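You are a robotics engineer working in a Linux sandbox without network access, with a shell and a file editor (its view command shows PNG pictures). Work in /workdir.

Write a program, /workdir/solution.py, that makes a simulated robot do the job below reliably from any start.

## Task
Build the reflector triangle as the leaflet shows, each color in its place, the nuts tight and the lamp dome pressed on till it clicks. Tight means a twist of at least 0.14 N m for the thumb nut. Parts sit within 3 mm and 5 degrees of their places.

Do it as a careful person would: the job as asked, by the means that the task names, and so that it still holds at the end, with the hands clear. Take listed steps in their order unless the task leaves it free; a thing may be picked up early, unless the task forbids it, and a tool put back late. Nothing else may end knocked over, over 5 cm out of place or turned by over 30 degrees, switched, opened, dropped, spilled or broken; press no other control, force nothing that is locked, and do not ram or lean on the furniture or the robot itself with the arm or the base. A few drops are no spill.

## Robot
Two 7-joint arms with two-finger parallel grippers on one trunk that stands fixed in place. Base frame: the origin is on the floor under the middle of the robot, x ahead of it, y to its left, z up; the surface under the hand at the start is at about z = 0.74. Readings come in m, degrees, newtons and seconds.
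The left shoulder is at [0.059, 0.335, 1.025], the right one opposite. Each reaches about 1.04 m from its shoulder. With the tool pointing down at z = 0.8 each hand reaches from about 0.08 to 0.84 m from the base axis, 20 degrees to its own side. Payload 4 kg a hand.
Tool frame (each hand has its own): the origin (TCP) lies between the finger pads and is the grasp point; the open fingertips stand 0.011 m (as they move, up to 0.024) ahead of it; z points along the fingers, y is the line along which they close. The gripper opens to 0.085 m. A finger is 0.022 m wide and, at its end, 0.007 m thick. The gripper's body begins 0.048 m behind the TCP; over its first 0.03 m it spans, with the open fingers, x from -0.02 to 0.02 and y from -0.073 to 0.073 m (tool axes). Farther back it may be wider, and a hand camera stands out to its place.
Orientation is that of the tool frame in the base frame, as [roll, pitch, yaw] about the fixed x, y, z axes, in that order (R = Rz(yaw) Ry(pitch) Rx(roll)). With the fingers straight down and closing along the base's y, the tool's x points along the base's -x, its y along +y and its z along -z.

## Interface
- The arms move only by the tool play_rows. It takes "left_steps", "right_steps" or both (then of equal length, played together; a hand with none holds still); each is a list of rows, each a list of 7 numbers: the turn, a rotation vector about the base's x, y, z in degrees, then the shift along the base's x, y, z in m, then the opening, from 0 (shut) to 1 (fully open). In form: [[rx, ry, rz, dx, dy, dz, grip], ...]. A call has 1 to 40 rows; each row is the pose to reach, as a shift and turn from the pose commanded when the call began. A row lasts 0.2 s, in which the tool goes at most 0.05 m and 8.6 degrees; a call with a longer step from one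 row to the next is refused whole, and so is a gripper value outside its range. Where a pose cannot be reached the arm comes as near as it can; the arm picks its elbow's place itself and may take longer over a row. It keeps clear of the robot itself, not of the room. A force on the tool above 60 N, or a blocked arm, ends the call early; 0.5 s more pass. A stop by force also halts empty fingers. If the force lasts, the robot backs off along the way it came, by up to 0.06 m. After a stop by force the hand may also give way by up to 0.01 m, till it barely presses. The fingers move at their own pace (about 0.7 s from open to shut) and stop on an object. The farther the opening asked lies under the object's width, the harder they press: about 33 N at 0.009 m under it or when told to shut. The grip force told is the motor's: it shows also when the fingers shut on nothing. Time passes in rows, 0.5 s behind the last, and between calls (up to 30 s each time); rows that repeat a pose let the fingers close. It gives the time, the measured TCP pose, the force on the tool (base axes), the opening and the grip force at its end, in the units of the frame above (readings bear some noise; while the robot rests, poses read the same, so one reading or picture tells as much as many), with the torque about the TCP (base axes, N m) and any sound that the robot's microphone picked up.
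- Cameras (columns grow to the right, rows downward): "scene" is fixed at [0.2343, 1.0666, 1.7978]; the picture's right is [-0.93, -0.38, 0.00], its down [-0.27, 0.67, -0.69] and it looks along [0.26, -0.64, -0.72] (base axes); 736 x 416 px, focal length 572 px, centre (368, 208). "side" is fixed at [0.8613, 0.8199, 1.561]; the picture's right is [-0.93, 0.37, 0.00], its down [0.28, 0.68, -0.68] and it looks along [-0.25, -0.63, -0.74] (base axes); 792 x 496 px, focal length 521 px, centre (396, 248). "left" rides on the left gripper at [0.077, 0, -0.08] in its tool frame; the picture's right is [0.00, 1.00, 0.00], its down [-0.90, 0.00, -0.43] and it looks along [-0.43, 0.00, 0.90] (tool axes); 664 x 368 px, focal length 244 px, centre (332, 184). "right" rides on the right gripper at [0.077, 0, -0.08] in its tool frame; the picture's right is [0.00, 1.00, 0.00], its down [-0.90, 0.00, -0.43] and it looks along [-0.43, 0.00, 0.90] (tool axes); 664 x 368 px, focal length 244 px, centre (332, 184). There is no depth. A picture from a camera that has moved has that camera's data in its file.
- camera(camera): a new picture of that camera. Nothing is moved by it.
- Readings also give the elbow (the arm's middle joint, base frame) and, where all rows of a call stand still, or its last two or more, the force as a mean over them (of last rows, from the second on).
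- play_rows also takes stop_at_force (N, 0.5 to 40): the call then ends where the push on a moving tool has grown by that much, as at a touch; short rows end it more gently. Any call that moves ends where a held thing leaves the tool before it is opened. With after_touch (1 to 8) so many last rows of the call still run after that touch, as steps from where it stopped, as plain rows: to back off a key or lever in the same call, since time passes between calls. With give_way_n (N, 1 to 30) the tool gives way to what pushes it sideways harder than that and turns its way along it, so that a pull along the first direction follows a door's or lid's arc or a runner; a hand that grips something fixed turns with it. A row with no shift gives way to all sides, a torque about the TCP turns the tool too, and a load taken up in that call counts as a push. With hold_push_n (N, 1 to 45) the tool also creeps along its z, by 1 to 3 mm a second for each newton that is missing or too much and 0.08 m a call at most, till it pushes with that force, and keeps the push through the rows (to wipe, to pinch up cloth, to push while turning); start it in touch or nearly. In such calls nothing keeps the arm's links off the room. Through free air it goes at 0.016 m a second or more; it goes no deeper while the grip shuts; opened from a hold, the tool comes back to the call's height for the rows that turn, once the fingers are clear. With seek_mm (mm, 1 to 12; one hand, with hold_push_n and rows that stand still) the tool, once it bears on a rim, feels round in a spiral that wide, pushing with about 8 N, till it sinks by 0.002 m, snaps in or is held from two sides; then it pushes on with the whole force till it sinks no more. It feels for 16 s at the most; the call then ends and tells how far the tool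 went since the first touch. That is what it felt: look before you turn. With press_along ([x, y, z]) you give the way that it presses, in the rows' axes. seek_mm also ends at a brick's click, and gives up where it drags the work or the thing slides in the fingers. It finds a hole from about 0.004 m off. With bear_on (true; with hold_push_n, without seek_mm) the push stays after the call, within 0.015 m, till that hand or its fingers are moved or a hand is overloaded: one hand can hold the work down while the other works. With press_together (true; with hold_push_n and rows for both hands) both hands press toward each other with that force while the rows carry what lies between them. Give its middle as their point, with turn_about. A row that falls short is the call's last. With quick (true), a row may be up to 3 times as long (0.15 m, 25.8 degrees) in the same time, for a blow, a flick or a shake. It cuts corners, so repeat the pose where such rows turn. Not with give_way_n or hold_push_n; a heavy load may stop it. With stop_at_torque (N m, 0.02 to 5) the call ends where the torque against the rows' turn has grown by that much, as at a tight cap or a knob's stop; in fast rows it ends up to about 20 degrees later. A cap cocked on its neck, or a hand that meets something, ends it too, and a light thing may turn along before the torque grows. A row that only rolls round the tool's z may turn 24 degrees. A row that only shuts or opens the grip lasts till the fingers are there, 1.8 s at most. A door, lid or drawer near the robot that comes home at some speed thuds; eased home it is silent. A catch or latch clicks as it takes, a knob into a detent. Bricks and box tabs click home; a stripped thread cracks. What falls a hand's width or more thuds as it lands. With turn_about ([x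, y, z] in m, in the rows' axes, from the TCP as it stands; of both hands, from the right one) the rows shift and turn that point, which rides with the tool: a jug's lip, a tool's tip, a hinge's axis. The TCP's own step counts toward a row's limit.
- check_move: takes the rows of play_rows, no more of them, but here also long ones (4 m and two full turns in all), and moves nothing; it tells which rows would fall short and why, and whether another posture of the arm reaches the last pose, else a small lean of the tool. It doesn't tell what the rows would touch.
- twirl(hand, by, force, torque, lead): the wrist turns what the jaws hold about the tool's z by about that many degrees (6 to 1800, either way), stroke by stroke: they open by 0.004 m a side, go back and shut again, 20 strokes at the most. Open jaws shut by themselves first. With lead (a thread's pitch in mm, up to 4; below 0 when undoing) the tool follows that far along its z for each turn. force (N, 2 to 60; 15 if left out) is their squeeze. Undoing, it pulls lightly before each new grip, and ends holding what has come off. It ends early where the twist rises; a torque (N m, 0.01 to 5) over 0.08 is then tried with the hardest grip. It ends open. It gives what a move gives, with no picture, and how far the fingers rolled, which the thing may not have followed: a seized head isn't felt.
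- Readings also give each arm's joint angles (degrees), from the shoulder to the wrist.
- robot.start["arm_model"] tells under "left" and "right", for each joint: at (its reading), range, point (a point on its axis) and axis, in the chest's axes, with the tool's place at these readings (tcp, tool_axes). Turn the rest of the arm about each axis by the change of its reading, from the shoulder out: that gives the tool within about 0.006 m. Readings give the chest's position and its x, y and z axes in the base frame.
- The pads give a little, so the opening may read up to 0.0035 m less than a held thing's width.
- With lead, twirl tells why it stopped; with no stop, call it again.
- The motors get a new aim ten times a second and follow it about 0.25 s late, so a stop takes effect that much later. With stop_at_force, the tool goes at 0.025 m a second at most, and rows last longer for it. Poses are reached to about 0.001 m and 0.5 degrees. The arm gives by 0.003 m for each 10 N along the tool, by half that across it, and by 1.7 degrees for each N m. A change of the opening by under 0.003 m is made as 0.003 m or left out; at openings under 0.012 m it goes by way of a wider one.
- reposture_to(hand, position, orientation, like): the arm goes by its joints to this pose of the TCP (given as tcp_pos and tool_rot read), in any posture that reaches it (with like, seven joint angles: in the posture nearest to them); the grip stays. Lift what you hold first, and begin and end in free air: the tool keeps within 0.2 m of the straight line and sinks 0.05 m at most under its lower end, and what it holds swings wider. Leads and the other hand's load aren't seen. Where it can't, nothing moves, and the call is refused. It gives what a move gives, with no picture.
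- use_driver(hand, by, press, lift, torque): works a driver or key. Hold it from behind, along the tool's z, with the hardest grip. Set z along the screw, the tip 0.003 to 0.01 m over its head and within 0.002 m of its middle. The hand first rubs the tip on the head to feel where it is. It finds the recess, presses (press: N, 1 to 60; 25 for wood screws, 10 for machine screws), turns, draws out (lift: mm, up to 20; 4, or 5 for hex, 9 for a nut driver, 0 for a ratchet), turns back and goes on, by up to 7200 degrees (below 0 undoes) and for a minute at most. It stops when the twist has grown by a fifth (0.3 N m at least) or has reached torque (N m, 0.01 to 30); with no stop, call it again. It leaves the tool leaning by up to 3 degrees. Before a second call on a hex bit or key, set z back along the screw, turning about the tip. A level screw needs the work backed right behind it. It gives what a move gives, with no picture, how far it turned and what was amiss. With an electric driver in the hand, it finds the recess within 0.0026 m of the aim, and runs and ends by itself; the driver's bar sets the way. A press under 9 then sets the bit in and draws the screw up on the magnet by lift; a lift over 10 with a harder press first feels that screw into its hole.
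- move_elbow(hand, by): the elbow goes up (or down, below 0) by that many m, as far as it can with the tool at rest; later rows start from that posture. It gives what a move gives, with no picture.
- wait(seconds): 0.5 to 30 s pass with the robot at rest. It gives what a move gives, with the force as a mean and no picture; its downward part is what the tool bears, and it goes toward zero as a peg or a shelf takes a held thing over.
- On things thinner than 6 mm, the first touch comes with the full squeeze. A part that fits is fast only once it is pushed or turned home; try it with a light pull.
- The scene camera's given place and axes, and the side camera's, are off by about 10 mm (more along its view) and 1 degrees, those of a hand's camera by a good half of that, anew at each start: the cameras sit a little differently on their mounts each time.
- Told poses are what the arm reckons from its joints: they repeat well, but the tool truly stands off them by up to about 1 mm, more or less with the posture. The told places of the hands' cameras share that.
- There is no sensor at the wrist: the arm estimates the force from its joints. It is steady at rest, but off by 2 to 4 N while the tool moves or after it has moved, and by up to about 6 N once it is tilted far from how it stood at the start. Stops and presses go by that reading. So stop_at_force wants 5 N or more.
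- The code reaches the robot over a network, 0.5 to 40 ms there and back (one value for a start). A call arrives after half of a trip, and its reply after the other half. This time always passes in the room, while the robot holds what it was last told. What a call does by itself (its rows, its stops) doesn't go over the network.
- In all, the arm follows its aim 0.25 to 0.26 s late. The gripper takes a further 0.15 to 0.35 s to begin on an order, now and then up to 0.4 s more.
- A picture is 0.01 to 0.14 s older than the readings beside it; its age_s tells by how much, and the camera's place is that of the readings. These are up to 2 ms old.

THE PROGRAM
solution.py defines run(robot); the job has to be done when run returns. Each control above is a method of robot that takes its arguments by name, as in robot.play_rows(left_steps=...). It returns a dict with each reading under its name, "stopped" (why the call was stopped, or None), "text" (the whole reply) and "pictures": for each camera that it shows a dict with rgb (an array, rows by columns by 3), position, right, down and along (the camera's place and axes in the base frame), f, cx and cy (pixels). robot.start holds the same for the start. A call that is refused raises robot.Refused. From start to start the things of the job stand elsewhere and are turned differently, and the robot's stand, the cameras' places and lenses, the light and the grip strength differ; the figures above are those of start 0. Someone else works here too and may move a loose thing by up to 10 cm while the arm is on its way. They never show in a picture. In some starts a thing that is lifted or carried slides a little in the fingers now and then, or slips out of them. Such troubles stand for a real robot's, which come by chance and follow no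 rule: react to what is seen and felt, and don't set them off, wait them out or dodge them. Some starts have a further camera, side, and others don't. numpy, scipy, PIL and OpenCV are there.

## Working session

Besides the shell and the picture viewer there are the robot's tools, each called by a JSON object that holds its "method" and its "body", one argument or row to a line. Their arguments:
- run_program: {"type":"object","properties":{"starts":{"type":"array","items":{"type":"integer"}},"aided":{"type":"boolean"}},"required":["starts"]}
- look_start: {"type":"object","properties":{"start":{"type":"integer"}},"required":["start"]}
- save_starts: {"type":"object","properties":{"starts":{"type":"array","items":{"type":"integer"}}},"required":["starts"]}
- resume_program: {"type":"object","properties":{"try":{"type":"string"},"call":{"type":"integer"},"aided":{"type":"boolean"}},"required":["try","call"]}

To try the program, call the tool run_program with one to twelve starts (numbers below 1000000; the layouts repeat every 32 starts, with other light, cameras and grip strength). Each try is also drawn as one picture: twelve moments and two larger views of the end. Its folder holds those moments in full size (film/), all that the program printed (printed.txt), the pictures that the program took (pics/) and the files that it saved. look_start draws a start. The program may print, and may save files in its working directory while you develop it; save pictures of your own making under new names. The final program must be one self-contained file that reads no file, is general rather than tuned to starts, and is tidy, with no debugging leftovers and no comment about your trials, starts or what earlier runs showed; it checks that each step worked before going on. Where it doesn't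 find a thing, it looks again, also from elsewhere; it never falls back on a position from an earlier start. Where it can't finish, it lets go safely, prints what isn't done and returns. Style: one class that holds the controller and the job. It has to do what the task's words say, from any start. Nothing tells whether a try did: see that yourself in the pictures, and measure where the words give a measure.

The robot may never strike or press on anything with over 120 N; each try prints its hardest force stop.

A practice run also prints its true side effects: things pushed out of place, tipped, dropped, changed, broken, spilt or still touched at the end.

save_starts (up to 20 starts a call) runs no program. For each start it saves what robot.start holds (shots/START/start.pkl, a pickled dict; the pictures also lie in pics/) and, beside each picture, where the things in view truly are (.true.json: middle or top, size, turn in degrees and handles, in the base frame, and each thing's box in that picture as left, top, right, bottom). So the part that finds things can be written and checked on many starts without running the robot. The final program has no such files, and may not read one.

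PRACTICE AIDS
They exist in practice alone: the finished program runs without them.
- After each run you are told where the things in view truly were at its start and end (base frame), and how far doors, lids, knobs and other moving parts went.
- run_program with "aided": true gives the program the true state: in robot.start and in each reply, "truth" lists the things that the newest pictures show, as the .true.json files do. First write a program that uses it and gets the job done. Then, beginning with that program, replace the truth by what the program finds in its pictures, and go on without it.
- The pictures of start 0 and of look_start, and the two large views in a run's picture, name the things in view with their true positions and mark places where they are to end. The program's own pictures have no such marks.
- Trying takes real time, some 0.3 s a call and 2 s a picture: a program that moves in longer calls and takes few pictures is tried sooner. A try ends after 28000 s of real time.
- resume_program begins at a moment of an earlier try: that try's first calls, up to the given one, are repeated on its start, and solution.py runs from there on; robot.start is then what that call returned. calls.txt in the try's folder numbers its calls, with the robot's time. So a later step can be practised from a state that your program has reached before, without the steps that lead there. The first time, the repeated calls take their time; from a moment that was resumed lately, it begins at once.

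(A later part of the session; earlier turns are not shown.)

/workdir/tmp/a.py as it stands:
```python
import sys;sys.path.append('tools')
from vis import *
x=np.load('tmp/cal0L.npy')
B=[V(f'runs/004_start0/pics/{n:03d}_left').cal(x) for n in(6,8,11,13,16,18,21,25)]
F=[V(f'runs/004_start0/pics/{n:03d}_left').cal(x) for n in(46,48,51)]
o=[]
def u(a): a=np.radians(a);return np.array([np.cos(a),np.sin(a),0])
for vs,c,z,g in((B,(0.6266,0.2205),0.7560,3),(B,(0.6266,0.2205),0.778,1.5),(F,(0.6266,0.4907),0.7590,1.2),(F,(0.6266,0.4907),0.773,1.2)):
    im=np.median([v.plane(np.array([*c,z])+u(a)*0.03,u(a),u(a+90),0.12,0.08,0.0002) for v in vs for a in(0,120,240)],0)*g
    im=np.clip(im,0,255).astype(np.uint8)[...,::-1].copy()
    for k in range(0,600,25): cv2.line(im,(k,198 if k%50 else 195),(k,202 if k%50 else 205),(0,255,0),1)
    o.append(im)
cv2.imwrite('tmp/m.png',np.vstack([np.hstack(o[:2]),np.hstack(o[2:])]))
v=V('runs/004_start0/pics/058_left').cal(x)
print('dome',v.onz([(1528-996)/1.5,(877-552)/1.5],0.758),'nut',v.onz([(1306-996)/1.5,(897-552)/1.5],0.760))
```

```bash
cd /workdir && cat src/a.py src/b.py
```

```text
"""Builds the reflector triangle.

The order is the leaflet's: white, red and yellow reflectors, flasher, face plate, thumb nuts, lamp dome.
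Everything is located with the hand cameras, which are first calibrated on the back plate.
Lengths are in metres and angles in degrees; the pose of a round part is its foot and its axis.
"""
from types import SimpleNamespace

import cv2
import numpy as np
from scipy import ndimage
from scipy.optimize import least_squares
from scipy.spatial import cKDTree
from scipy.spatial.transform import Rotation

UP = np.array([0.0, 0.0, 1.0])
MM = 0.001


# ---------------------------------------------------------------- geometry

def norm(v):
    return np.linalg.norm(v, axis=-1)


def unit(v):
    return v / (norm(v)[..., None] + 1e-12)


def dot(a, b):
    return (a * b).sum(-1)


def heading(degrees):
    a = np.radians(degrees)
    return np.stack([np.cos(a), np.sin(a), 0 * a], -1)


def bearing(v):
    return np.degrees(np.arctan2(v[1], v[0]))


def angle(a, b):
    return np.degrees(np.arccos(np.clip(dot(a, b), -1, 1)))


def turn(vector):
    return cv2.Rodrigues(np.radians(np.array(vector, float)))[0]


def turn_vector(matrix):
    return Rotation.from_matrix(matrix).as_rotvec(degrees=True)


def swing(a, b):
    """The least turn that takes direction a to direction b."""
    return turn(unit(np.cross(a, b)) * angle(a, b))


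def tool_axes(yaw, lean=0.0):
    """Fingers down. At yaw 0 the camera is on the robot's side; a positive lean lowers the camera."""
    return turn(UP * yaw) @ turn([0, -lean, 0]) @ np.diag([-1.0, 1.0, -1.0])


def at_height(point, z):
    return np.array([point[0], point[1], z])


def grid(*axes):
    return np.stack(np.meshgrid(*axes, indexing="ij"), -1)


# ---------------------------------------------------------------- the gripper

FULL_OPENING = 0.085
UPPER_ARM, FOREARM, WRIST = 0.42, 0.314, 0.31
LEAN_LIMITS = (-80, 45)
PADS = 0.018
CAMERA = np.array([0.077, 0.0, -0.08])
CAMERA_AND_WRIST = MM * np.array([[[40, -45, -120], [100, 45, -68]], [[-50, -50, -360], [50, 50, -110]]])


def fingertip(opening):
    """How far the fingertips stand ahead of the TCP."""
    return np.sqrt(0.057 ** 2 - (opening / 2 - 0.006) ** 2) - 0.033


def gripper_boxes(opening):
    """The fingers, knuckles and palm as boxes (two opposite corners each) in the tool frame."""
    finger = MM * np.array([[[-11, 0, -38], [11, 7, 0]],
                            [[-7.5, 7, -40], [7.5, 14.5, -6]],
                            [[-19, -1, -60], [19, 20, -42]],
                            [[-19, -6, -80], [19, 34, -50]]]) + [0, opening / 2, fingertip(opening)]
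    palm = MM * np.array([[[-40, -45, -110], [40, 45, -60]]])
    return np.concatenate([finger, finger * [1, -1, 1], palm])


def box_corners(boxes):
    return np.where(grid([0, 1], [0, 1], [0, 1]).reshape(8, 3), boxes[:, :1], boxes[:, 1:])


# ---------------------------------------------------------------- the kit

def round_part(width, hold, *sections):
    """A turned part: its width between the pads, the height at which it is held, and its convex sections
    from the foot up, each a colour and a profile of (radius, height). All in millimetres."""
    sections = [(colour, MM * np.array(profile)) for colour, profile in sections]
    profile = np.vstack([profile for _, profile in sections])
    return SimpleNamespace(width=width * MM, hold=hold * MM, sections=sections, profile=profile,
                           radius=profile[:, 0].max(), height=profile[:, 1].max())


def reflector(colour):
    return round_part(29.2, 10.5, ("grey", [(18, 0), (18, 4)]), (colour, [(15.1, 4), (14.2, 14.8), (8.5, 17), (0, 18)]))


PARTS = {
    "white": reflector("pale"),
    "red": reflector("red"),
    "yellow": reflector("yellow"),
    "flasher": round_part(30.8, 11, ("green", [(20, 0), (20, 4)]), ("green", [(15.6, 4), (15.6, 14.7), (0, 18)])),
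    "nut": round_part(22, 10, ("dark", [(6, 0), (6, 6.5)]), ("dark", [(11, 6.5), (11, 15.5)])),
    "dome": round_part(48.8, 7, ("red", [(23.3, 0), (23.5, 12.7), (22.7, 15.2), (20.4, 17.6), (16.6, 19.6),
                                         (11.8, 21.1), (0, 22.4)])),
}

CORNERS = 0.1155 * heading(np.array([0.0, 120.0, 240.0, 0.0]))
SEATS = np.array([CORNERS[k] + (CORNERS[k + 1] - CORNERS[k]) * i / 4 for k in range(3) for i in range(4)])
SEAT_COLOURS = ["white", "red", "yellow", "red"] * 3
STUDS = 0.048 * heading(np.array([0.0, 120.0, 240.0]))
BORDER = 0.025


def plate_shape(thickness, colour, contrast, hole_radius=0.0):
    """A triangular plate: points of its top face's edges with their outward normals. The contrast weighs
    red, green and blue so that the plate is darker than what lies around it."""
    points, normals = [], []
    for k in range(3):
        bend = heading(120 * k + np.linspace(-55, 55, 16))
        side = np.tile(heading(120.0 * k + 60), (44, 1))
        points += [CORNERS[k] + BORDER * bend, np.linspace(CORNERS[k], CORNERS[k + 1], 44) + BORDER * side]
        normals += [bend, side]
    if hole_radius:
        ring = heading(np.arange(0.0, 360, 20))
        points += [seat + hole_radius * ring for seat in SEATS]
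        normals += [-ring] * len(SEATS)
    return SimpleNamespace(points=np.vstack(points), normals=np.vstack(normals), thickness=thickness,
                           colour=colour, contrast=np.float32(contrast))


PLATES = {
    "back": plate_shape(0.005, "dark", [0.4, 0.5, 0.1]),
    "face": plate_shape(0.003, "orange", [-1, 0.5, 0.5], hole_radius=0.0164),
    "fitted face": plate_shape(0.003, "orange", [-1, 0.5, 0.5]),
}
COLLAR = round_part(42.8, 9, ("orange", [(21, 0), (21, 14)]))
FACE_HEIGHT = 0.009


def make_slots():
    """Where each part goes, from the back plate's top and in the leaflet's order. A part sinks by `depth`
    into its place if it is no more than `play` off."""
    table = [(kind, seat, 4, 1.2) for kind in ("white", "red", "yellow")
             for seat, colour in zip(SEATS, SEAT_COLOURS) if colour == kind]
    table += [("flasher", 0 * UP, 4, 1.0), ("face", FACE_HEIGHT * UP, 20, 0.6)]
    table += [("nut", stud + 0.015 * UP, 11, 0.9) for stud in STUDS] + [("dome", 0.016 * UP, 6.7, 0.5)]
    return [SimpleNamespace(kind=kind, offset=offset, depth=depth * MM, play=play * MM, filled=False,
                            fast=kind not in ("nut", "dome")) for kind, offset, depth, play in table]


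# ---------------------------------------------------------------- pictures

def make_view(picture, mount):
    axes = Rotation.from_matrix(np.array([picture["right"], picture["down"], picture["along"]]).T).as_matrix()
    view = SimpleNamespace(rgb=np.float32(picture["rgb"]), centre=np.array([picture["cx"], picture["cy"]]) - 0.5,
                           told=(np.array(picture["position"]), axes, picture["f"]))
    view.free = np.zeros(view.rgb.shape[:2], np.uint8)
    view.free[3:-3, 3:-3] = 1
    return remount(view, mount)


def remount(view, mount):
    """Corrects the told camera pose by the mount's turn, shift and focal length error."""
    position, axes, focal = view.told
    view.position = position + axes @ mount[3:6]
    view.axes = axes @ turn(mount[:3])
    view.focal = focal * (1 + mount[6])
    return view


def project(view, points):
    local = (points - view.position) @ view.axes
    return view.centre + view.focal * local[..., :2] / np.maximum(local[..., 2:], 0.005)


def rays(view, pixels):
    flat = (pixels - view.centre) / view.focal
    return np.concatenate([flat, np.ones_like(flat[..., :1])], -1) @ view.axes.T


def sample(image, pixels, method=cv2.INTER_LINEAR):
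    pixels = np.float32(np.clip(pixels, -10, 5000))
    return cv2.remap(image, pixels[..., 0], pixels[..., 1], method)


def in_sight(view, points):
    return sample(view.free, project(view, points)[None], cv2.INTER_NEAREST)[0] > 0


def hide(view, points):
    """Marks the convex body spanned by the points as blocking the view."""
    hull = cv2.convexHull(np.int32(np.round(project(view, points))))
    cv2.fillConvexPoly(view.free, hull, 0)
    cv2.polylines(view.free, [hull], True, 0, 5)


def ramp(value, zero, one):
    return np.clip((value - zero) / (one - zero), 0, 1)


def table_white(view):
    """The colour that this camera gives the bare table."""
    spots = grid(np.arange(0.32, 0.82, 0.005), np.arange(-0.45, 0.7, 0.005), [0.74]).reshape(-1, 3)
    colours = sample(view.rgb, project(view, spots[in_sight(view, spots)])[None])[0]
    bright = colours[colours[:, 1] > 0.7 * np.percentile(colours[:, 1], 90)]
    blueness = bright[:, 2] / (bright[:, 0] + 1)
    return np.median(bright[blueness > 0.85 * np.percentile(blueness, 95)], axis=0)


EDGE_DIRECTIONS = 8
COLOURS = ["red", "orange", "yellow", "green", "pale", "grey", "dark", "wood", "table"]


def add_evidence(view, white):
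    """Maps from -1 (against) to 1 (for): one for each direction of an edge, then one for each colour."""
    image = cv2.GaussianBlur(view.rgb, (0, 0), 1.0) / np.float32(white)
    r, g, b = np.moveaxis(image, -1, 0)
    value = np.maximum(np.maximum(r, g), b)
    saturation = (value - np.minimum(np.minimum(r, g), b)) / (value + 0.04)
    hue = (g - b) / np.maximum(r - b, 0.02)
    warm = r >= value
    neutral = ramp(saturation, 0.34, 0.2)
    colours = [warm * ramp(saturation, 0.25, 0.4) * ramp(hue, 0.26, 0.16),
               warm * ramp(saturation, 0.45, 0.6) * ramp(hue, 0.1, 0.18) * ramp(hue, 0.56, 0.48),
               warm * ramp(saturation, 0.56, 0.68) * ramp(hue, 0.48, 0.58),
               ramp((g - r) / (g + 0.04), 0.1, 0.25),
               neutral * ramp(value, 0.35, 0.5),
               neutral * ramp(value, 0.15, 0.45) * ramp(value, 1.15, 0.85),
               ramp(saturation, 0.45, 0.3) * ramp(value, 0.6, 0.4),
               warm * ramp(saturation, 0.18, 0.3) * ramp(saturation, 0.7, 0.6) * ramp(hue, 0.35, 0.45),
               neutral * ramp(value, 0.55, 0.75)]
    dx, dy = cv2.Sobel(image, -1, 1, 0, scale=1 / 8), cv2.Sobel(image, -1, 0, 1, scale=1 / 8)
    xx, xy, yy = dot(dx, dx), dot(dx, dy), dot(dy, dy)
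    soft = np.hypot(norm(cv2.GaussianBlur(dx, (0, 0), 3)), norm(cv2.GaussianBlur(dy, (0, 0), 3)))
    strong = ramp((np.sqrt(xx + yy) - 1.2 * soft) / (value + 0.3), 0.003, 0.016)
    edges = []
    for c, s, _ in np.float32(heading(np.arange(EDGE_DIRECTIONS) * 180 / EDGE_DIRECTIONS)):
        power = c * c * xx + 2 * c * s * xy + s * s * yy
        end = np.int32(np.round([2 * c, 2 * s]))
        crest = cv2.dilate(power, cv2.line(np.zeros((5, 5), np.uint8), 2 - end, 2 + end, 1))
        edges.append(strong * ramp(power / (xx + yy + 1e-9), 0.6, 0.85) * ramp(power / (crest + 1e-9), 0.3, 0.8))
    view.evidence = (2 * np.float32(edges + colours) - 1) * view.free
    view.image = view.rgb / np.float32(white)


def colour_map(view, colour):
    return view.evidence[EDGE_DIRECTIONS + COLOURS.index(colour)]


def find_edges(view, points, normals, reach, contrast=None):
    """Searches up to `reach` pixels along each normal. Returns the edges' pixels and which were found."""
    pixels = project(view, points)
    steps = np.arange(-reach - 2, reach + 2.01, 0.25)
    lines = pixels[:, None] + steps[:, None] * normals[:, None]
    across = normals[:, None, ::-1] * [-1, 1]
    profiles = sum(sample(view.image, lines + k * across, cv2.INTER_CUBIC) for k in (-1, 0, 1)) / 3
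    slopes = 4 * ndimage.gaussian_filter1d(profiles, 2.5, axis=1, order=1)
    strength = norm(slopes) if contrast is None else slopes @ contrast
    middle = strength[:, 8:-8]
    peaks = middle * (middle >= strength[:, 7:-9]) * (middle >= strength[:, 9:-7])
    best = (peaks * (1 - 0.4 * (steps[8:-8] / reach) ** 2)).argmax(1)
    edges = pixels + normals * steps[8:-8][best, None]
    unhidden = sample(view.free, edges[None], cv2.INTER_NEAREST)[0] > 0
    return edges, (peaks[np.arange(len(best)), best] > 0.018) & unhidden & in_sight(view, points)


# ---------------------------------------------------------------- outlines and fitting

def thing(kind, origin, axes=np.eye(3)):
    return SimpleNamespace(kind=kind, origin=np.array(origin, float), axes=axes, support=0.0, score=0.0)


def tilt(body):
    return angle(body.axes[:, 2], UP)


def beyond(plate, points):
    """How far the points lie outside a plate's outline."""
    flat = ((points - plate.origin) @ plate.axes)[..., :2]
    radius = norm(CORNERS[0])
    return np.maximum((flat @ -unit(CORNERS)[:, :2].T).max(-1) - radius / 2, norm(flat) - radius) - BORDER


def revolved(profile):
    return (profile[:, None, :1] * heading(np.arange(0, 360, 22.5)) + profile[:, None, 1:] * UP).reshape(-1, 3)


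def surface(body):
    """Points on the edges of a body."""
    if body.kind in PARTS:
        points = [revolved(PARTS[body.kind].profile)]
    elif body.kind == "back":
        points = [PLATES["back"].points, SEATS] + [stud + revolved(MM * np.array([(3, 14), (3, 26)])) for stud in STUDS]
    else:
        points = [PLATES["back"].points, SEATS, revolved(COLLAR.profile)]
    return body.origin + np.vstack(points) @ body.axes.T


def plate_outline(view, plate):
    """The plate's outline in this view: points, and their normals in the picture."""
    shape = PLATES[plate.kind]
    points, normals = plate.origin + shape.points @ plate.axes.T, shape.normals @ plate.axes.T
    wall_seen = dot(view.told[0] - points, normals) > 0
    points = points - np.outer(wall_seen * shape.thickness, plate.axes[:, 2])
    along = unit(project(view, points + 1e-4 * np.cross(plate.axes[:, 2], normals)) - project(view, points))
    return points, along[:, ::-1] * [-1, 1]


def section_outlines(view, profile, feet, axes, count):
    """Outlines of one convex turned section in many poses: points, and their normals in the picture."""
    radii, heights = profile.T
    feet, axes = feet[:, None], axes[:, None]
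    sight = unit(feet + axes * heights.mean() - view.position)
    right = unit(np.cross(view.axes[:, 1], sight))
    ring = heading(np.arange(count) * 360 / count)
    normals = outward = ring[:, :1] * right + ring[:, 1:2] * np.cross(sight, right)
    for _ in range(2):
        axial = dot(normals, axes)[..., None]
        radial = normals - axial * axes
        widest = (axial * heights + norm(radial)[..., None] * radii).argmax(-1)
        points = feet + heights[widest][..., None] * axes + radii[widest][..., None] * unit(radial)
        ray = points - view.position
        normals = unit(outward - sight * (dot(ray, outward) / dot(ray, sight))[..., None])
    return points, unit((normals @ view.axes)[..., :2])


def part_outlines(view, kind, feet, axes, count):
    """For each section of a part in many poses: its outline, pixels inside it, and what the other section hides."""
    layers = []
    for colour, profile in PARTS[kind].sections:
        points, normals = section_outlines(view, profile, feet, axes, count)
        pixels = project(view, points)
        middle = pixels.mean(1, keepdims=True)
        inner = middle + (pixels - middle) * np.resize([0.85, 0.5, 0.75], count)[:, None]
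        shown = np.ones(pixels.shape[:2], bool)
        layers.append(SimpleNamespace(colour=colour, points=points, normals=normals, pixels=pixels, inner=inner,
                                      edge_shown=shown, inner_shown=shown))
    if len(layers) == 2:
        from_above = dot(view.position - feet, axes) > PARTS[kind].sections[0][1][-1, 1]
        for back, front, behind in ((*layers, from_above), (*layers[::-1], ~from_above)):
            def outside(pixels):
                return (pixels @ front.normals.swapaxes(1, 2) - dot(front.pixels, front.normals)[:, None]).max(-1) > 0.5
            back.inner_shown = outside(back.inner) | ~behind[:, None]
            back.edge_shown = outside(back.pixels) | (~behind[:, None] & (back.colour != front.colour))
    return layers


def outline(view, body):
    if body.kind in PLATES:
        return plate_outline(view, body)
    layers = part_outlines(view, body.kind, body.origin[None], body.axes[None, :, 2], 48)
    return (np.vstack([layer.points[layer.edge_shown] for layer in layers]),
            np.vstack([layer.normals[layer.edge_shown] for layer in layers]))


def fit(views, body, slack, reaches=(3, 2, 1.5)):
    """Moves a body until its outline lies on the pictures' edges. `slack` is how far it may be off at first:
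    along x, y, z in millimetres, then about x, y, z. The last view is trusted; the others may be shifted
    a little. The result's support is the share of its outline that was found."""
    body = thing(body.kind, body.origin, body.axes)
    contrast = PLATES[body.kind].contrast if body.kind in PLATES else None
    prior = np.diag((np.r_[MM * np.array(slack[:3]), np.radians(slack[3:]), [0.5 * MM] * 3] + 1e-6) ** -2)
    moved = np.zeros(9)
    for reach in reaches:
        rows, misses, visible = [], [], 0
        for view in views:
            earlier = view is not views[-1]
            points, normals = outline(view, thing(body.kind, body.origin + earlier * moved[6:], body.axes))
            edges, found = find_edges(view, points, normals, reach, contrast)
            visible += in_sight(view, points).sum()
            pixels = project(view, points)
            slope = np.c_[view.focal * normals, -dot(normals, pixels - view.centre)] @ view.axes.T
            slope /= np.maximum((points - view.position) @ view.axes[:, 2:], 0.005)
            rows.append(np.c_[slope, np.cross(points - body.origin, slope), earlier * slope][found])
            misses.append(dot(edges - pixels, normals)[found])
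        rows, misses, step = np.vstack(rows), np.concatenate(misses), np.zeros(9)
        for scale in (reach, reach / 2, reach / 3, reach / 3):
            weighted = rows.T * 0.5 / (1 + ((misses - rows @ step) / scale) ** 2)
            step = np.linalg.solve(weighted @ rows + prior, weighted @ misses - prior @ moved)
        moved += step
        body.origin, body.axes = body.origin + step[:3], turn(np.degrees(step[3:6])) @ body.axes
        body.support = (abs(misses - rows @ step) < 0.9).sum() / max(visible, 20)
    return body


# ---------------------------------------------------------------- finding the plates, the board and the leaflet

def level_grid(z, cell):
    return grid(np.arange(0.15, 1.0, cell), np.arange(-0.6, 0.95, cell), [z])[:, :, 0]


def mosaic(views, colour, spots):
    """The evidence for a colour at each spot of a grid."""
    seen = sum(sample(np.float32(view.free), project(view, spots)) for view in views)
    return sum(sample(colour_map(view, colour), project(view, spots)) for view in views) / np.maximum(seen, 1)


def search_plate(views, kind, z):
    """The place and turn at which a triangle of the plate's colour best matches the pictures."""
    cell = 0.004
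    spots = level_grid(z, cell)
    coloured = mosaic(views, PLATES[kind].colour, spots)
    offsets = grid(cell * np.arange(-40, 41), cell * np.arange(-40, 41), [0.0])[:, :, 0]
    options = []
    for yaw in range(-60, 60, 4):
        outside = beyond(thing(kind, 0 * UP, turn(UP * yaw)), offsets)
        solid = (outside < 0) & (norm(offsets[:, :, None] - SEATS @ turn(-UP * yaw)).min(-1) > 0.018)
        around = (outside > 0) & (outside < 0.016)
        match = cv2.filter2D(coloured, -1, np.float32(solid / solid.sum() - 0.7 * around / around.sum()),
                             borderType=cv2.BORDER_CONSTANT)
        options.append((match.max(), yaw, spots.reshape(-1, 3)[match.argmax()]))
    _, yaw, spot = max(options, key=lambda option: option[0])
    return thing(kind, spot, turn(UP * yaw))


def find_board(views, plate):
    """The near right and far left corners of the wooden board's top."""
    spots = level_grid(plate.origin[2] - PLATES["back"].thickness, 0.002)
    gain = mosaic(views, "wood", spots) - mosaic(views, "pale", spots) - 0.3
    seed = np.array(np.unravel_index(norm(spots - plate.origin).argmin(), gain.shape))
    low, high = seed - 40, seed + 60
    for axis in (1, 0, 1, 0):
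        running = np.cumsum(np.moveaxis(gain, axis, 0)[:, low[1 - axis]:high[1 - axis]].sum(1))
        low[axis], high[axis] = running[:seed[axis]].argmin(), seed[axis] + running[seed[axis]:].argmax()
    return np.array([spots[tuple(low)], spots[tuple(high)]]) + [MM, MM, 0]


def find_table(views, board):
    """The y of the table's right and left edges."""
    spots = grid(np.arange(0.35, 0.8, 0.01), np.arange(-0.7, 1.1, 0.004), [board[0, 2] - BOARD_THICKNESS])[:, :, 0]
    y = spots[0, :, 1]
    running = np.cumsum(np.where((y > board[0, 1]) & (y < board[1, 1]), 1, mosaic(views, "table", spots).mean(0) - 0.1))
    return y[running.argmin()], y[running.argmax()]


LEAFLET_SLOPE = np.array([0.5, 0.0, 0.866])
LEAFLET_HALF = np.array([0.0, 0.215, 0.0])
BOARD_THICKNESS = 0.009


def find_leaflet(views, board):
    """The middle of the foot of the leaflet behind the board, from the two orange pictures in its lowest row."""
    feet = grid([board[1, 0] + 0.008], np.arange(board[0, 1], board[1, 1], 0.002), [board[1, 2] - BOARD_THICKNESS])[0]
    spots = feet + np.arange(0.025, 0.075, 0.002)[:, None] * LEAFLET_SLOPE
    printed = np.maximum(mosaic(views, "orange", spots), mosaic(views, "red", spots)).mean(1) + 1
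    pictures = ramp(abs(abs(np.arange(-75, 76)) - 49), 22, 0)
    return feet[np.correlate(printed, pictures, "same").argmax(), 0]


def calibrate_mount(views, plate):
    """Finds a hand camera's mount, and the back plate, from views all round it. Also returns the least
    share of the plate's outline that agrees in any of the views."""
    def placed(x):
        return thing("back", plate.origin + x[7:10], turn(UP * x[10]) @ plate.axes)

    def misses(x):
        return [(dot(project(view, outline(remount(view, x[:7]), placed(x))[0]) - edges, normals) + x[11])[found]
                for view, normals, edges, found in matches]

    spread = np.array([1, 1, 1, 0.008, 0.008, 0.008, 0.002, 0.02, 0.02, 0.02, 5, 0.3])
    x = np.zeros(12)
    for reach in (16, 8, 3, 2, 2):
        matches = []
        for view in views:
            points, normals = outline(remount(view, x[:7]), placed(x))
            matches.append((view, normals, *find_edges(view, points, normals, reach, PLATES["back"].contrast)))
        x = least_squares(lambda x: np.concatenate(misses(x) + [x / spread]), x, loss="cauchy",
                          f_scale=reach / 3, x_scale=spread, max_nfev=12).x
    agreement = min((abs(miss) < 1.5).sum() / max(in_sight(view, outline(view, placed(x))[0]).sum(), 30)
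                    for view, miss in zip(views, misses(x)))
    return x[:7], placed(x), agreement
```

```bash
cd /workdir && cat src/c.py src/d.py
```

```text
# ---------------------------------------------------------------- finding round parts

def spread_axes():
    """Directions all round, the first one up and the last one down."""
    rings = [(0, 1), (12, 6), (24, 12), (40, 12), (60, 16), (80, 20), (95, 20), (115, 18), (135, 12), (158, 8), (180, 1)]
    return np.array([turn(slant * heading(360.0 * i / count)) @ UP for slant, count in rings for i in range(count)])


ALL_AXES = spread_axes()


def middle(part):
    return part.origin + part.axes[:, 2] * PARTS[part.kind].height / 2


def posed(kind, centre, axis):
    return thing(kind, centre - axis * PARTS[kind].height / 2, swing(UP, unit(axis + [1e-6, 0, 0])))


def scan(view, kind, centres, axes, span, stride=2):
    """Slides a part, in each of many poses, up to `span` pixels over the picture. Returns for each pose
    its best score, from -1 to 1, and the pixel at which its centre then lies."""
    centres, axes = np.broadcast_arrays(np.atleast_2d(centres), np.atleast_2d(axes))
    layers = part_outlines(view, kind, centres - axes * PARTS[kind].height / 2, axes, 24)
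    edge_count = sum(layer.edge_shown.sum(1, keepdims=True) for layer in layers)
    inner_count = sum(layer.inner_shown.sum(1, keepdims=True) for layer in layers)
    probes = []
    for layer in layers:
        direction = np.round(np.arctan2(layer.normals[..., 1], layer.normals[..., 0]) * EDGE_DIRECTIONS / np.pi)
        colour = np.full(direction.shape, EDGE_DIRECTIONS + COLOURS.index(layer.colour))
        probes += [(layer.pixels, direction % EDGE_DIRECTIONS, 0.5 * layer.edge_shown / edge_count),
                   (layer.inner, colour, 0.35 * layer.inner_shown / inner_count),
                   (layer.pixels + 2.5 * layer.normals, colour, -0.15 * layer.edge_shown / edge_count)]
    pixels, maps, weights = (np.concatenate(column, 1) for column in zip(*probes))
    pixels, (_, height, width) = np.int32(np.round(pixels)), view.evidence.shape
    steps = np.arange(-span, span + 1, stride, dtype=np.int32)[:, None]
    columns = np.clip(pixels[:, None, :, 0] + steps, 0, width - 1)
    rows = (np.clip(pixels[:, None, :, 1] + steps, 0, height - 1) + np.int32(maps)[:, None] * height) * width
    values = view.evidence.take(columns[:, :, None] + rows[:, None]).reshape(len(axes), len(steps) ** 2, -1)
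    scores = (values @ np.float32(weights)[..., None])[..., 0]
    return scores.max(1), project(view, centres) + grid(steps[:, 0], steps[:, 0]).reshape(-1, 2)[scores.argmax(1)]


def score(views, part):
    return np.mean([scan(view, part.kind, middle(part), part.axes[:, 2], 2, 1)[0] for view in views])


def on_level(view, pixels, z):
    ray = rays(view, pixels)
    return view.position + ray * (z - view.position[2]) / np.minimum(ray[..., 2:], -0.05)


def detect(view, ground, allowed):
    """All round parts in a picture, roughly. `ground` gives the height under a point and `allowed` whether
    parts are looked for there."""
    height, width = view.free.shape
    spots = on_level(view, grid(np.arange(12, width, 24), np.arange(12, height, 24)).reshape(-1, 2), 0.758)
    spots = spots[in_sight(view, spots) & allowed(spots) & (norm(spots - view.position) < 0.5)]
    candidates = []
    for kind in PARTS if len(spots) else ():
        for axis in (UP, -UP) if kind in ("white", "flasher") else (UP,):
            scores, pixels = scan(view, kind, spots, axis, 12)
            for best in np.argsort(-scores)[:min(24, (scores > 0).sum())]:
                centre = on_level(view, pixels[best], 0.758)
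                z = ground(centre) + PARTS[kind].height / 2
                turned, places = scan(view, kind, on_level(view, pixels[best], z), ALL_AXES, 8)
                likely = np.r_[0, np.argsort(-turned)[:8]]
                turned, places = scan(view, kind, on_level(view, places[likely], z), ALL_AXES[likely], 2, 1)
                pick = (turned - 0.08 * (1 - ALL_AXES[likely, 2]) ** 0.3).argmax()
                part = posed(kind, on_level(view, places[pick], z), ALL_AXES[likely[pick]])
                part.score = turned[pick]
                candidates.append(part)
    parts = []
    for part in sorted(candidates, key=lambda part: -part.score):
        if part.score > 0.25 and allowed(middle(part)) and not any(overlap(part, other) for other in parts):
            parts.append(part)
    return parts


def overlap(a, b):
    return norm((middle(a) - middle(b))[:2]) < 0.7 * (PARTS[a.kind].radius + PARTS[b.kind].radius)


def lowest(kind, axis):
    """The height of a part's lowest point over its foot."""
    radii, heights = PARTS[kind].profile.T
    return (heights * axis[2] - radii * norm(axis[:2])).min()


def measure(views, part, ground):
    """The exact pose of a part from two or more pictures, however it lies."""
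    scans = [scan(view, part.kind, middle(part), ALL_AXES, 22) for view in views]
    options = []
    for index in [0, -1, *np.argsort(-sum(scores for scores, _ in scans))[:10]]:
        sights = [unit(rays(view, pixels[index])) for view, (_, pixels) in zip(views, scans)]
        across = [np.eye(3) - np.outer(sight, sight) for sight in sights]
        centre = np.linalg.solve(sum(across) + 0.003 * np.eye(3),
                                 sum(a @ view.position for a, view in zip(across, views)) + 0.003 * middle(part))
        guess = posed(part.kind, centre, ALL_AXES[index])
        level = len(options) < 2
        found = fit(views, guess, (3, 3, 3, 0, 0, 0) if level else (3, 3, 3, 10, 10, 10))
        gap = found.origin[2] + lowest(part.kind, found.axes[:, 2]) - ground(middle(found))
        found.score = score(views, found)
        resting = level and abs(gap) < 0.003
        if resting:
            sight = middle(found) - views[-1].position
            found.origin = found.origin - 0.7 * gap * sight / sight[2]
        bonus = 0.05 * resting + 0.03 * (level and index == 0) - 20 * max(-gap - 0.003, 0) * level
        options.append((found.score + 0.3 * found.support + bonus, found))
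    return max(options, key=lambda option: option[0])[1]


# ---------------------------------------------------------------- the controller and the job

SIDE = {"left": 1, "right": -1}
OTHER = {"left": "right", "right": "left"}
SURVEY = {"left": [(0.45, 0.5), (0.72, 0.48), (0.73, 0.15), (0.58, 0.0), (0.42, 0.1)],
          "right": [(0.58, -0.08), (0.76, -0.12), (0.72, -0.36), (0.55, -0.33), (0.4, -0.2)]}


class TriangleBuilder:
    """Drives both arms through the job, one hand at a time. A step that goes wrong raises RuntimeError;
    the robot then frees its hand, looks again and carries on from what it sees."""

    def __init__(self, robot):
        self.robot = robot
        self.now = robot.start
        chest, chest_axes = np.array(self.now["chest position"]), np.array(self.now["chest axes"])
        self.shoulder = {hand: chest + np.array([0.059, 0.335 * SIDE[hand], 0]) @ chest_axes for hand in SIDE}
        self.hand = "left"
        self.opening = dict.fromkeys(SIDE, FULL_OPENING)
        self.mount, self.white = {}, {}
        self.plate = self.face = self.face_home = self.board = self.table = self.leaflet = None
        self.level = 0.754
        self.slots = make_slots()
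        self.loose = []
        self.held = self.steadied = None
        self.clicked = self.upset = False
        self.failures = 0

    # ------------------------------------------------------------ moving

    def pose(self):
        axes = Rotation.from_euler("xyz", self.now[self.hand + "_tool_rot"], degrees=True).as_matrix()
        return np.array(self.now[self.hand + "_tcp_pos"]), axes

    def width(self):
        return self.now[self.hand + "_opening"]

    def wrist_twist(self, hand):
        return 180 - SIDE[hand] * self.now[hand + "_joint angles"][6]

    def twist(self, hand, position, axes, near=180.0):
        """The hand's turn about its own axis; 0 and 360, with the camera towards the shoulder, are its limits."""
        upright = swing(axes[:, 2], -UP) @ axes
        twist = bearing(-upright[:, 0]) - bearing(position - self.shoulder[hand])
        return near + (twist - near + 180) % 360 - 180

    def reaches(self, hand, position, axes):
        """Whether the arm, with its elbow up, takes this pose with every joint well inside its range."""
        arm = position - WRIST * axes[:, 2] - self.shoulder[hand]
        length = norm(arm)
        if not 0.27 < norm(arm[:2]) <= length < 0.718:
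            return False
        along = (length ** 2 + FOREARM ** 2 - UPPER_ARM ** 2) / (2 * length * FOREARM)
        forearm = along * unit(arm) + np.sqrt(1 - along ** 2) * unit(np.cross(arm, np.cross(arm, UP)))
        twist = bearing(-forearm @ axes) % 360
        return (norm(arm[:2]) - FOREARM * norm(forearm[:2]) > 0.07 and 18 < angle(forearm, axes[:, 2]) < 112
                and 22 < twist < 338 and abs(twist - self.twist(hand, position, axes)) < 90)

    def row(self, turned=(0, 0, 0), shift=(0, 0, 0)):
        return [*map(float, turned), *map(float, shift), float(self.opening[self.hand] / FULL_OPENING)]

    def note(self, reply):
        self.now = reply
        sounds = reply["text"].partition("heard:")[2]
        self.clicked |= "snap" in sounds or "click" in sounds

    def wait(self):
        self.note(self.robot.wait(seconds=0.5))

    def play(self, rows, **options):
        """Plays the rows. Returns whether they ended at a force or torque that was asked for."""
        self.note(self.robot.play_rows(**{self.hand + "_steps": rows}, **options))
        stopped = self.now["stopped"]
        if stopped and "asked" not in self.now["text"]:
            raise RuntimeError(f"the {self.hand} arm stopped: {stopped}")
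        return bool(stopped)

    def go(self, *poses):
        """Moves through the poses in straight lines, turning the way round that the wrist allows."""
        def state(position, axes, near=180.0):
            yaw = self.twist(self.hand, position, axes, near) + bearing(position - self.shoulder[self.hand])
            return np.r_[position, turn_vector(swing(-UP, axes[:, 2])), yaw]

        states = [state(*self.pose(), self.wrist_twist(self.hand))]
        for pose in poses:
            change = state(*pose) - states[-1]
            count = int(max(norm(change[:3]) / (0.025 if self.held else 0.04), norm(change[3:]) / 7.5)) + 1
            states += list(np.linspace(states[-1], state(*pose), count + 1)[1:])
        path = [(s[:3], turn(s[3:6]) @ tool_axes(s[6])) for s in states]
        for first in range(0, len(path) - 1, 22):
            position, axes = path[first]
            self.play([self.row(turn_vector(a @ axes.T), p - position) for p, a in path[first + 1:first + 23]])
        position, axes = self.pose()
        if norm(position - path[-1][0]) > 0.008 or norm(turn_vector(axes @ path[-1][1].T)) > 4:
            raise RuntimeError(f"the {self.hand} arm fell short of its aim")

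    def shift(self, by, step=0.015, **options):
        count = min(int(norm(by) / step) + 1, 40)
        return self.play([self.row(shift=by * (i + 1) / count) for i in range(count)], **options)

    def creep(self, by, force=7):
        """A slow shift. Returns whether it ended early at a touch."""
        return self.shift(by, 0.003, stop_at_force=force)

    def steer(self, point, aim, within):
        """Brings a point that rides with the tool over its aim, making up for the joints' friction."""
        for _ in range(4):
            position, axes = self.pose()
            miss = aim - position - axes @ point
            if norm(miss[:2]) < within and abs(miss[2]) < MM or self.creep(miss, 8):
                return

    def roll(self, degrees, **options):
        count = int(abs(degrees) / 23.6) + 1
        return self.play([self.row(UP * degrees * (i + 1) / count) for i in range(count)], **options)

    def grip(self, opening):
        self.opening[self.hand] = min(opening, FULL_OPENING)
        self.play([self.row()])

    def release(self):
        """Opens a little and backs away."""
        self.held = None
        self.grip(self.width() + 0.008)
        self.shift(-0.02 * self.pose()[1][:, 2])
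        self.rise()

    def clear_height(self):
        """The height of the TCP from which the fingers and what they hold pass over everything."""
        return self.level + 0.04 + (norm(self.held.origin) if self.held else 0.025)

    def rise(self):
        missing = self.clear_height() - self.pose()[0][2]
        if missing > 0.004:
            self.shift(UP * missing)

    def travel(self, position, axes):
        """Goes to a pose by a way that is over the parts and clear of the leaflet."""
        self.rise()
        start, over = self.pose(), at_height(position, max(position[2], self.clear_height()))
        way = []
        if self.leaflet is not None and norm(start[0] - over) + norm(start[1][:, 0] - axes[:, 0]) / 10 > 0.03:
            for p, a in (start, (over, axes)):
                limit = self.leaflet[0] + (p[2] - self.leaflet[2]) * LEAFLET_SLOPE[0] - 0.08
                way += [(np.r_[limit, p[1:]], a)] if p[0] > limit else []
        self.go(*way, (over, axes), (position, axes))

    def park(self):
        self.travel(self.shoulder[self.hand] + [0.38, 0.16 * SIDE[self.hand], -0.08], tool_axes(100.0 * SIDE[self.hand]))

    def mend_posture(self):
        """Takes an arm that has wound itself up back to its usual posture."""
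        joints = np.array(self.now[self.hand + "_joint angles"])
        if min(joints[[1, 5]]) < 0 or max(abs(joints[[0, 2, 4]])) > 120:
            self.shift(UP * 0.1)
            self.note(self.robot.reposture_to(hand=self.hand, position=(self.shoulder[self.hand] + [0.42, 0, 0]).tolist(),
                                              orientation=[180, 0, 0], like=[0, 20, 0, 90, 0, 70, 0]))

    def use(self, hand):
        if hand != self.hand:
            self.park()
            self.hand = hand

    # ------------------------------------------------------------ what lies where

    def is_covered(self):
        return any(slot.filled for slot in self.slots if slot.kind == "face")

    def place(self, slot):
        return thing(slot.kind, self.plate.origin + self.plate.axes @ slot.offset, self.plate.axes)

    def fitted(self):
        return [self.place(slot) for slot in self.slots if slot.filled]

    def plates(self):
        return [self.plate] + ([self.face] if self.face else [])

    def in_hand(self):
        position, axes = self.pose()
        return thing(self.held.kind, position + axes @ self.held.origin, axes @ self.held.axes)

    def hold(self, body):
        position, axes = self.pose()
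        self.held = thing(body.kind, (body.origin - position) @ axes, axes.T @ body.axes)

    def ground(self, points):
        """The height of the table, board, plate or leaflet under each point."""
        on_board = ((points >= self.board[0]) & (points <= self.board[1]))[..., :2].all(-1)
        heights = [self.board[0, 2] - BOARD_THICKNESS * ~on_board,
                   (beyond(self.plate, points) < 0) * (self.level + (FACE_HEIGHT if self.is_covered() else MM))]
        if self.face:
            over = dot(points - self.face.origin, self.face.axes[:, 2])
            heights.append((beyond(self.face, points) < 0) * (points[..., 2] - over))
        behind = points - self.leaflet
        rise = np.minimum((behind[..., 0] + 0.002) * LEAFLET_SLOPE[2] / LEAFLET_SLOPE[0], 0.26)
        return np.max(heights + [(abs(behind[..., 1]) < LEAFLET_HALF[1]) * (self.leaflet[2] + rise)], axis=0)

    def obstacles(self, but=None):
        """Points on the edges of everything that a hand has to keep off."""
        bodies = self.plates() + self.fitted() + [part for part in self.loose if part.score > 0.35 and part is not but]
        corners = box_corners(self.board[None])[0, [0, 2, 6, 4, 0]]
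        edges = [np.linspace(a, b, int(norm(b - a) / 0.004)) for a, b in zip(corners, corners[1:])]
        edges += [self.leaflet + side * LEAFLET_HALF + np.linspace(0 * UP, 0.3 * LEAFLET_SLOPE, 70) for side in (-1, 1)]
        return np.vstack([surface(body) for body in bodies] + edges)

    def room(self, position, axes, opening, points):
        """The least distance from the hand to the points; 0 if it would touch them or the ground."""
        boxes = np.concatenate([gripper_boxes(opening), CAMERA_AND_WRIST])
        corners = position + box_corners(boxes) @ axes.T
        if (corners[..., 2] - self.ground(corners)).min() < MM:
            return 0.0
        local = (points[norm(points - position - 0.08 * -axes[:, 2]) < 0.16] - position) @ axes
        gaps = abs(local[:, None] - boxes.mean(1)) - np.ptp(boxes, axis=1) / 2
        return norm(np.maximum(gaps, 0)).min(initial=0.1)

    # ------------------------------------------------------------ looking

    def look(self):
        self.wait()
        picture = self.robot.camera(camera=self.hand)["pictures"][self.hand]
        view = make_view(picture, self.mount.get(self.hand, np.zeros(7)))
        position, axes = self.pose()
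        for corners in box_corners(gripper_boxes(self.width())):
            hide(view, position + corners @ axes.T)
        if self.hand not in self.white:
            self.white[self.hand] = table_white(view)
        add_evidence(view, self.white[self.hand])
        return view

    def look_at(self, point, offset, like):
        """Takes a picture with the point at this offset in the tool frame, from the free and reachable
        orientation that is nearest to `like`."""
        outward = heading(bearing(point - self.shoulder[self.hand]) - 90)
        options = [like] + [turn(lean * outward) @ tool_axes(yaw) for yaw in range(0, 360, 15) for lean in range(0, 50, 7)]
        points = None if self.board is None else self.obstacles()
        for axes in sorted(options, key=lambda axes: -np.trace(axes @ like.T)):
            position = point - axes @ offset
            if (position[2] > point[2] + 0.05 and self.reaches(self.hand, position, axes)
                    and (points is None or self.room(position - 0.015 * UP, axes, FULL_OPENING, points) > 0.004)):
                self.travel(position, axes)
                return self.look()
        raise RuntimeError(f"the {self.hand} camera cannot get to {point.round(2)}")

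    def look_down(self, x, y, distance=0.3):
        point = np.array([x, y, self.level])
        twist = np.clip(self.wrist_twist(self.hand), 30, 330) if distance < 0.25 else 30 * SIDE[self.hand]
        return self.look_at(point, CAMERA + distance * unit(np.array([-0.2, 0, 1])),
                            tool_axes(bearing(point - self.shoulder[self.hand]) + twist))

    def calibrate(self, hand):
        """Finds the back plate and, from views all round it, how the hand's camera sits on its mount."""
        self.use(hand)
        x, y = ((0.58, 0.2), (0.55, 0.0), (0.55, 0.35))[self.failures % 3]
        view = self.look_down(x, y - 0.15 * (hand == "right"), 0.34)
        plate = fit([view], search_plate([view], "back", self.level), (20, 20, 20, 2, 2, 5), (8, 4, 2))
        if plate.support < 0.5:
            raise RuntimeError(f"the {hand} camera does not see the back plate")
        plate = thing("back", plate.origin, turn(UP * bearing(plate.axes[:, 0])))
        outward = bearing(plate.origin - self.shoulder[hand])
        views = [view] + [self.look_at(plate.origin, [0.035, sideways, 0.13], tool_axes(outward + twist * SIDE[hand], lean))
                          for twist, lean, sideways in ((40, 25, 0.0), (90, 0, 0.04), (140, -30, -0.04),
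                                                        (200, 0, 0.0), (230, -35, 0.04), (290, 15, -0.04))]
        mount, plate, agreement = calibrate_mount(views, plate)
        if agreement < 0.5:
            raise RuntimeError(f"the {hand} camera's views of the back plate disagree")
        self.mount[hand], self.plate, self.level = mount, plate, plate.origin[2]

    def track_plate(self, view, wide=False):
        """Finds the back plate, or the face plate on it, afresh. Returns whether it was found."""
        kind, lift = ("fitted face", FACE_HEIGHT) if self.is_covered() else ("back", 0.0)
        guess = thing(kind, at_height(self.plate.origin, self.level + lift), turn(UP * bearing(self.plate.axes[:, 0])))
        if wide:
            guess = fit([view], search_plate([view], kind, self.level + lift), (8, 8, 1, 0, 0, 4), (8, 4))
            thirds = round(bearing(self.plate.axes[:, 0] @ guess.axes) / 120)
            guess.axes = guess.axes @ turn(UP * 120 * thirds)
        view = SimpleNamespace(**{**vars(view), "free": view.free.copy()})
        for part in self.fitted() + ([self.in_hand()] if self.held else []):
            if part.kind in PARTS:
                hide(view, surface(part))
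        found = fit([view], guess, (4, 4, 0.6, 0.2, 0.2, 2), (9, 4, 2, 1.5))
        if found.support > 0.5:
            self.plate = thing("back", found.origin - lift * found.axes[:, 2], found.axes)
        return found.support > 0.5

    def find_plate(self):
        for distance, wide in ((0.22, False), (0.36, True)):
            view = self.look_down(*self.plate.origin[:2], distance)
            if self.track_plate(view, wide):
                return view
        raise RuntimeError("the back plate is not to be seen")

    def update(self, view):
        """Brings the list of loose parts in line with a picture. Their scores say how sure each one is."""
        def allowed(points):
            behind = (points[..., 0] > self.leaflet[0]) & (abs(points[..., 1] - self.leaflet[1]) < LEAFLET_HALF[1])
            return ~behind & ((points > [0.25, self.table[0], 0]) & (points < [0.92, self.table[1], 2])).all(-1)

        found = detect(view, self.ground, allowed)
        self.loose = [part for part in self.loose if norm(part.origin - view.position) > 0.25
                      or not in_sight(view, surface(part)).all() or any(overlap(part, other) for other in found)]
        wanted = {slot.kind for slot in self.slots if not slot.filled}
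        known = self.fitted() + ([self.in_hand()] if self.held else [])
        for part in found:
            if part.kind in ("white", "nut") and beyond(self.plate, middle(part)) < 0:
                part.score -= 0.2  # Empty seats look much like these.
            if self.face and beyond(self.face, middle(part)) < 0:
                part.score -= 0.4  # So do the face plate's holes and collar.
            rivals = [other for other in self.loose if overlap(part, other)]
            if (part.kind in wanted and part.score > 0.15
                    and all(other.score < part.score + (0.2 if other.kind == part.kind else 0.05) for other in rivals)
                    and all(norm(middle(part) - middle(body)) > 0.012 for body in known if body.kind in PARTS)):
                part.score = max(other.score for other in rivals + [part] if other.kind == part.kind)
                self.loose = [other for other in self.loose if not overlap(part, other)] + [part]

    def survey(self):
        """Looks over the whole table; after a failure, from other places than before."""
        views = []
        aside = 0.04 * heading(100.0 * self.failures)[:2] * (self.failures > 0)
        for hand in (self.hand, OTHER[self.hand]):
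            self.use(hand)
            self.opening[hand] = FULL_OPENING
            views += [self.look_down(*(spot + aside)) for spot in SURVEY[hand]]
        if not self.is_covered():
            face = fit(views, search_plate(views, "face", self.level + 0.006), (6, 6, 6, 4, 4, 4), (6, 3, 2, 1.5))
            self.face = face if face.support > 0.3 else self.face
            if not self.face:
                raise RuntimeError("the face plate is not to be seen")
            self.face_home = self.face_home or self.face
        if self.board is None:
            self.board = find_board(views, self.plate)
            self.table, self.leaflet = find_table(views, self.board), find_leaflet(views, self.board)
        for view in views:
            self.update(view)
```

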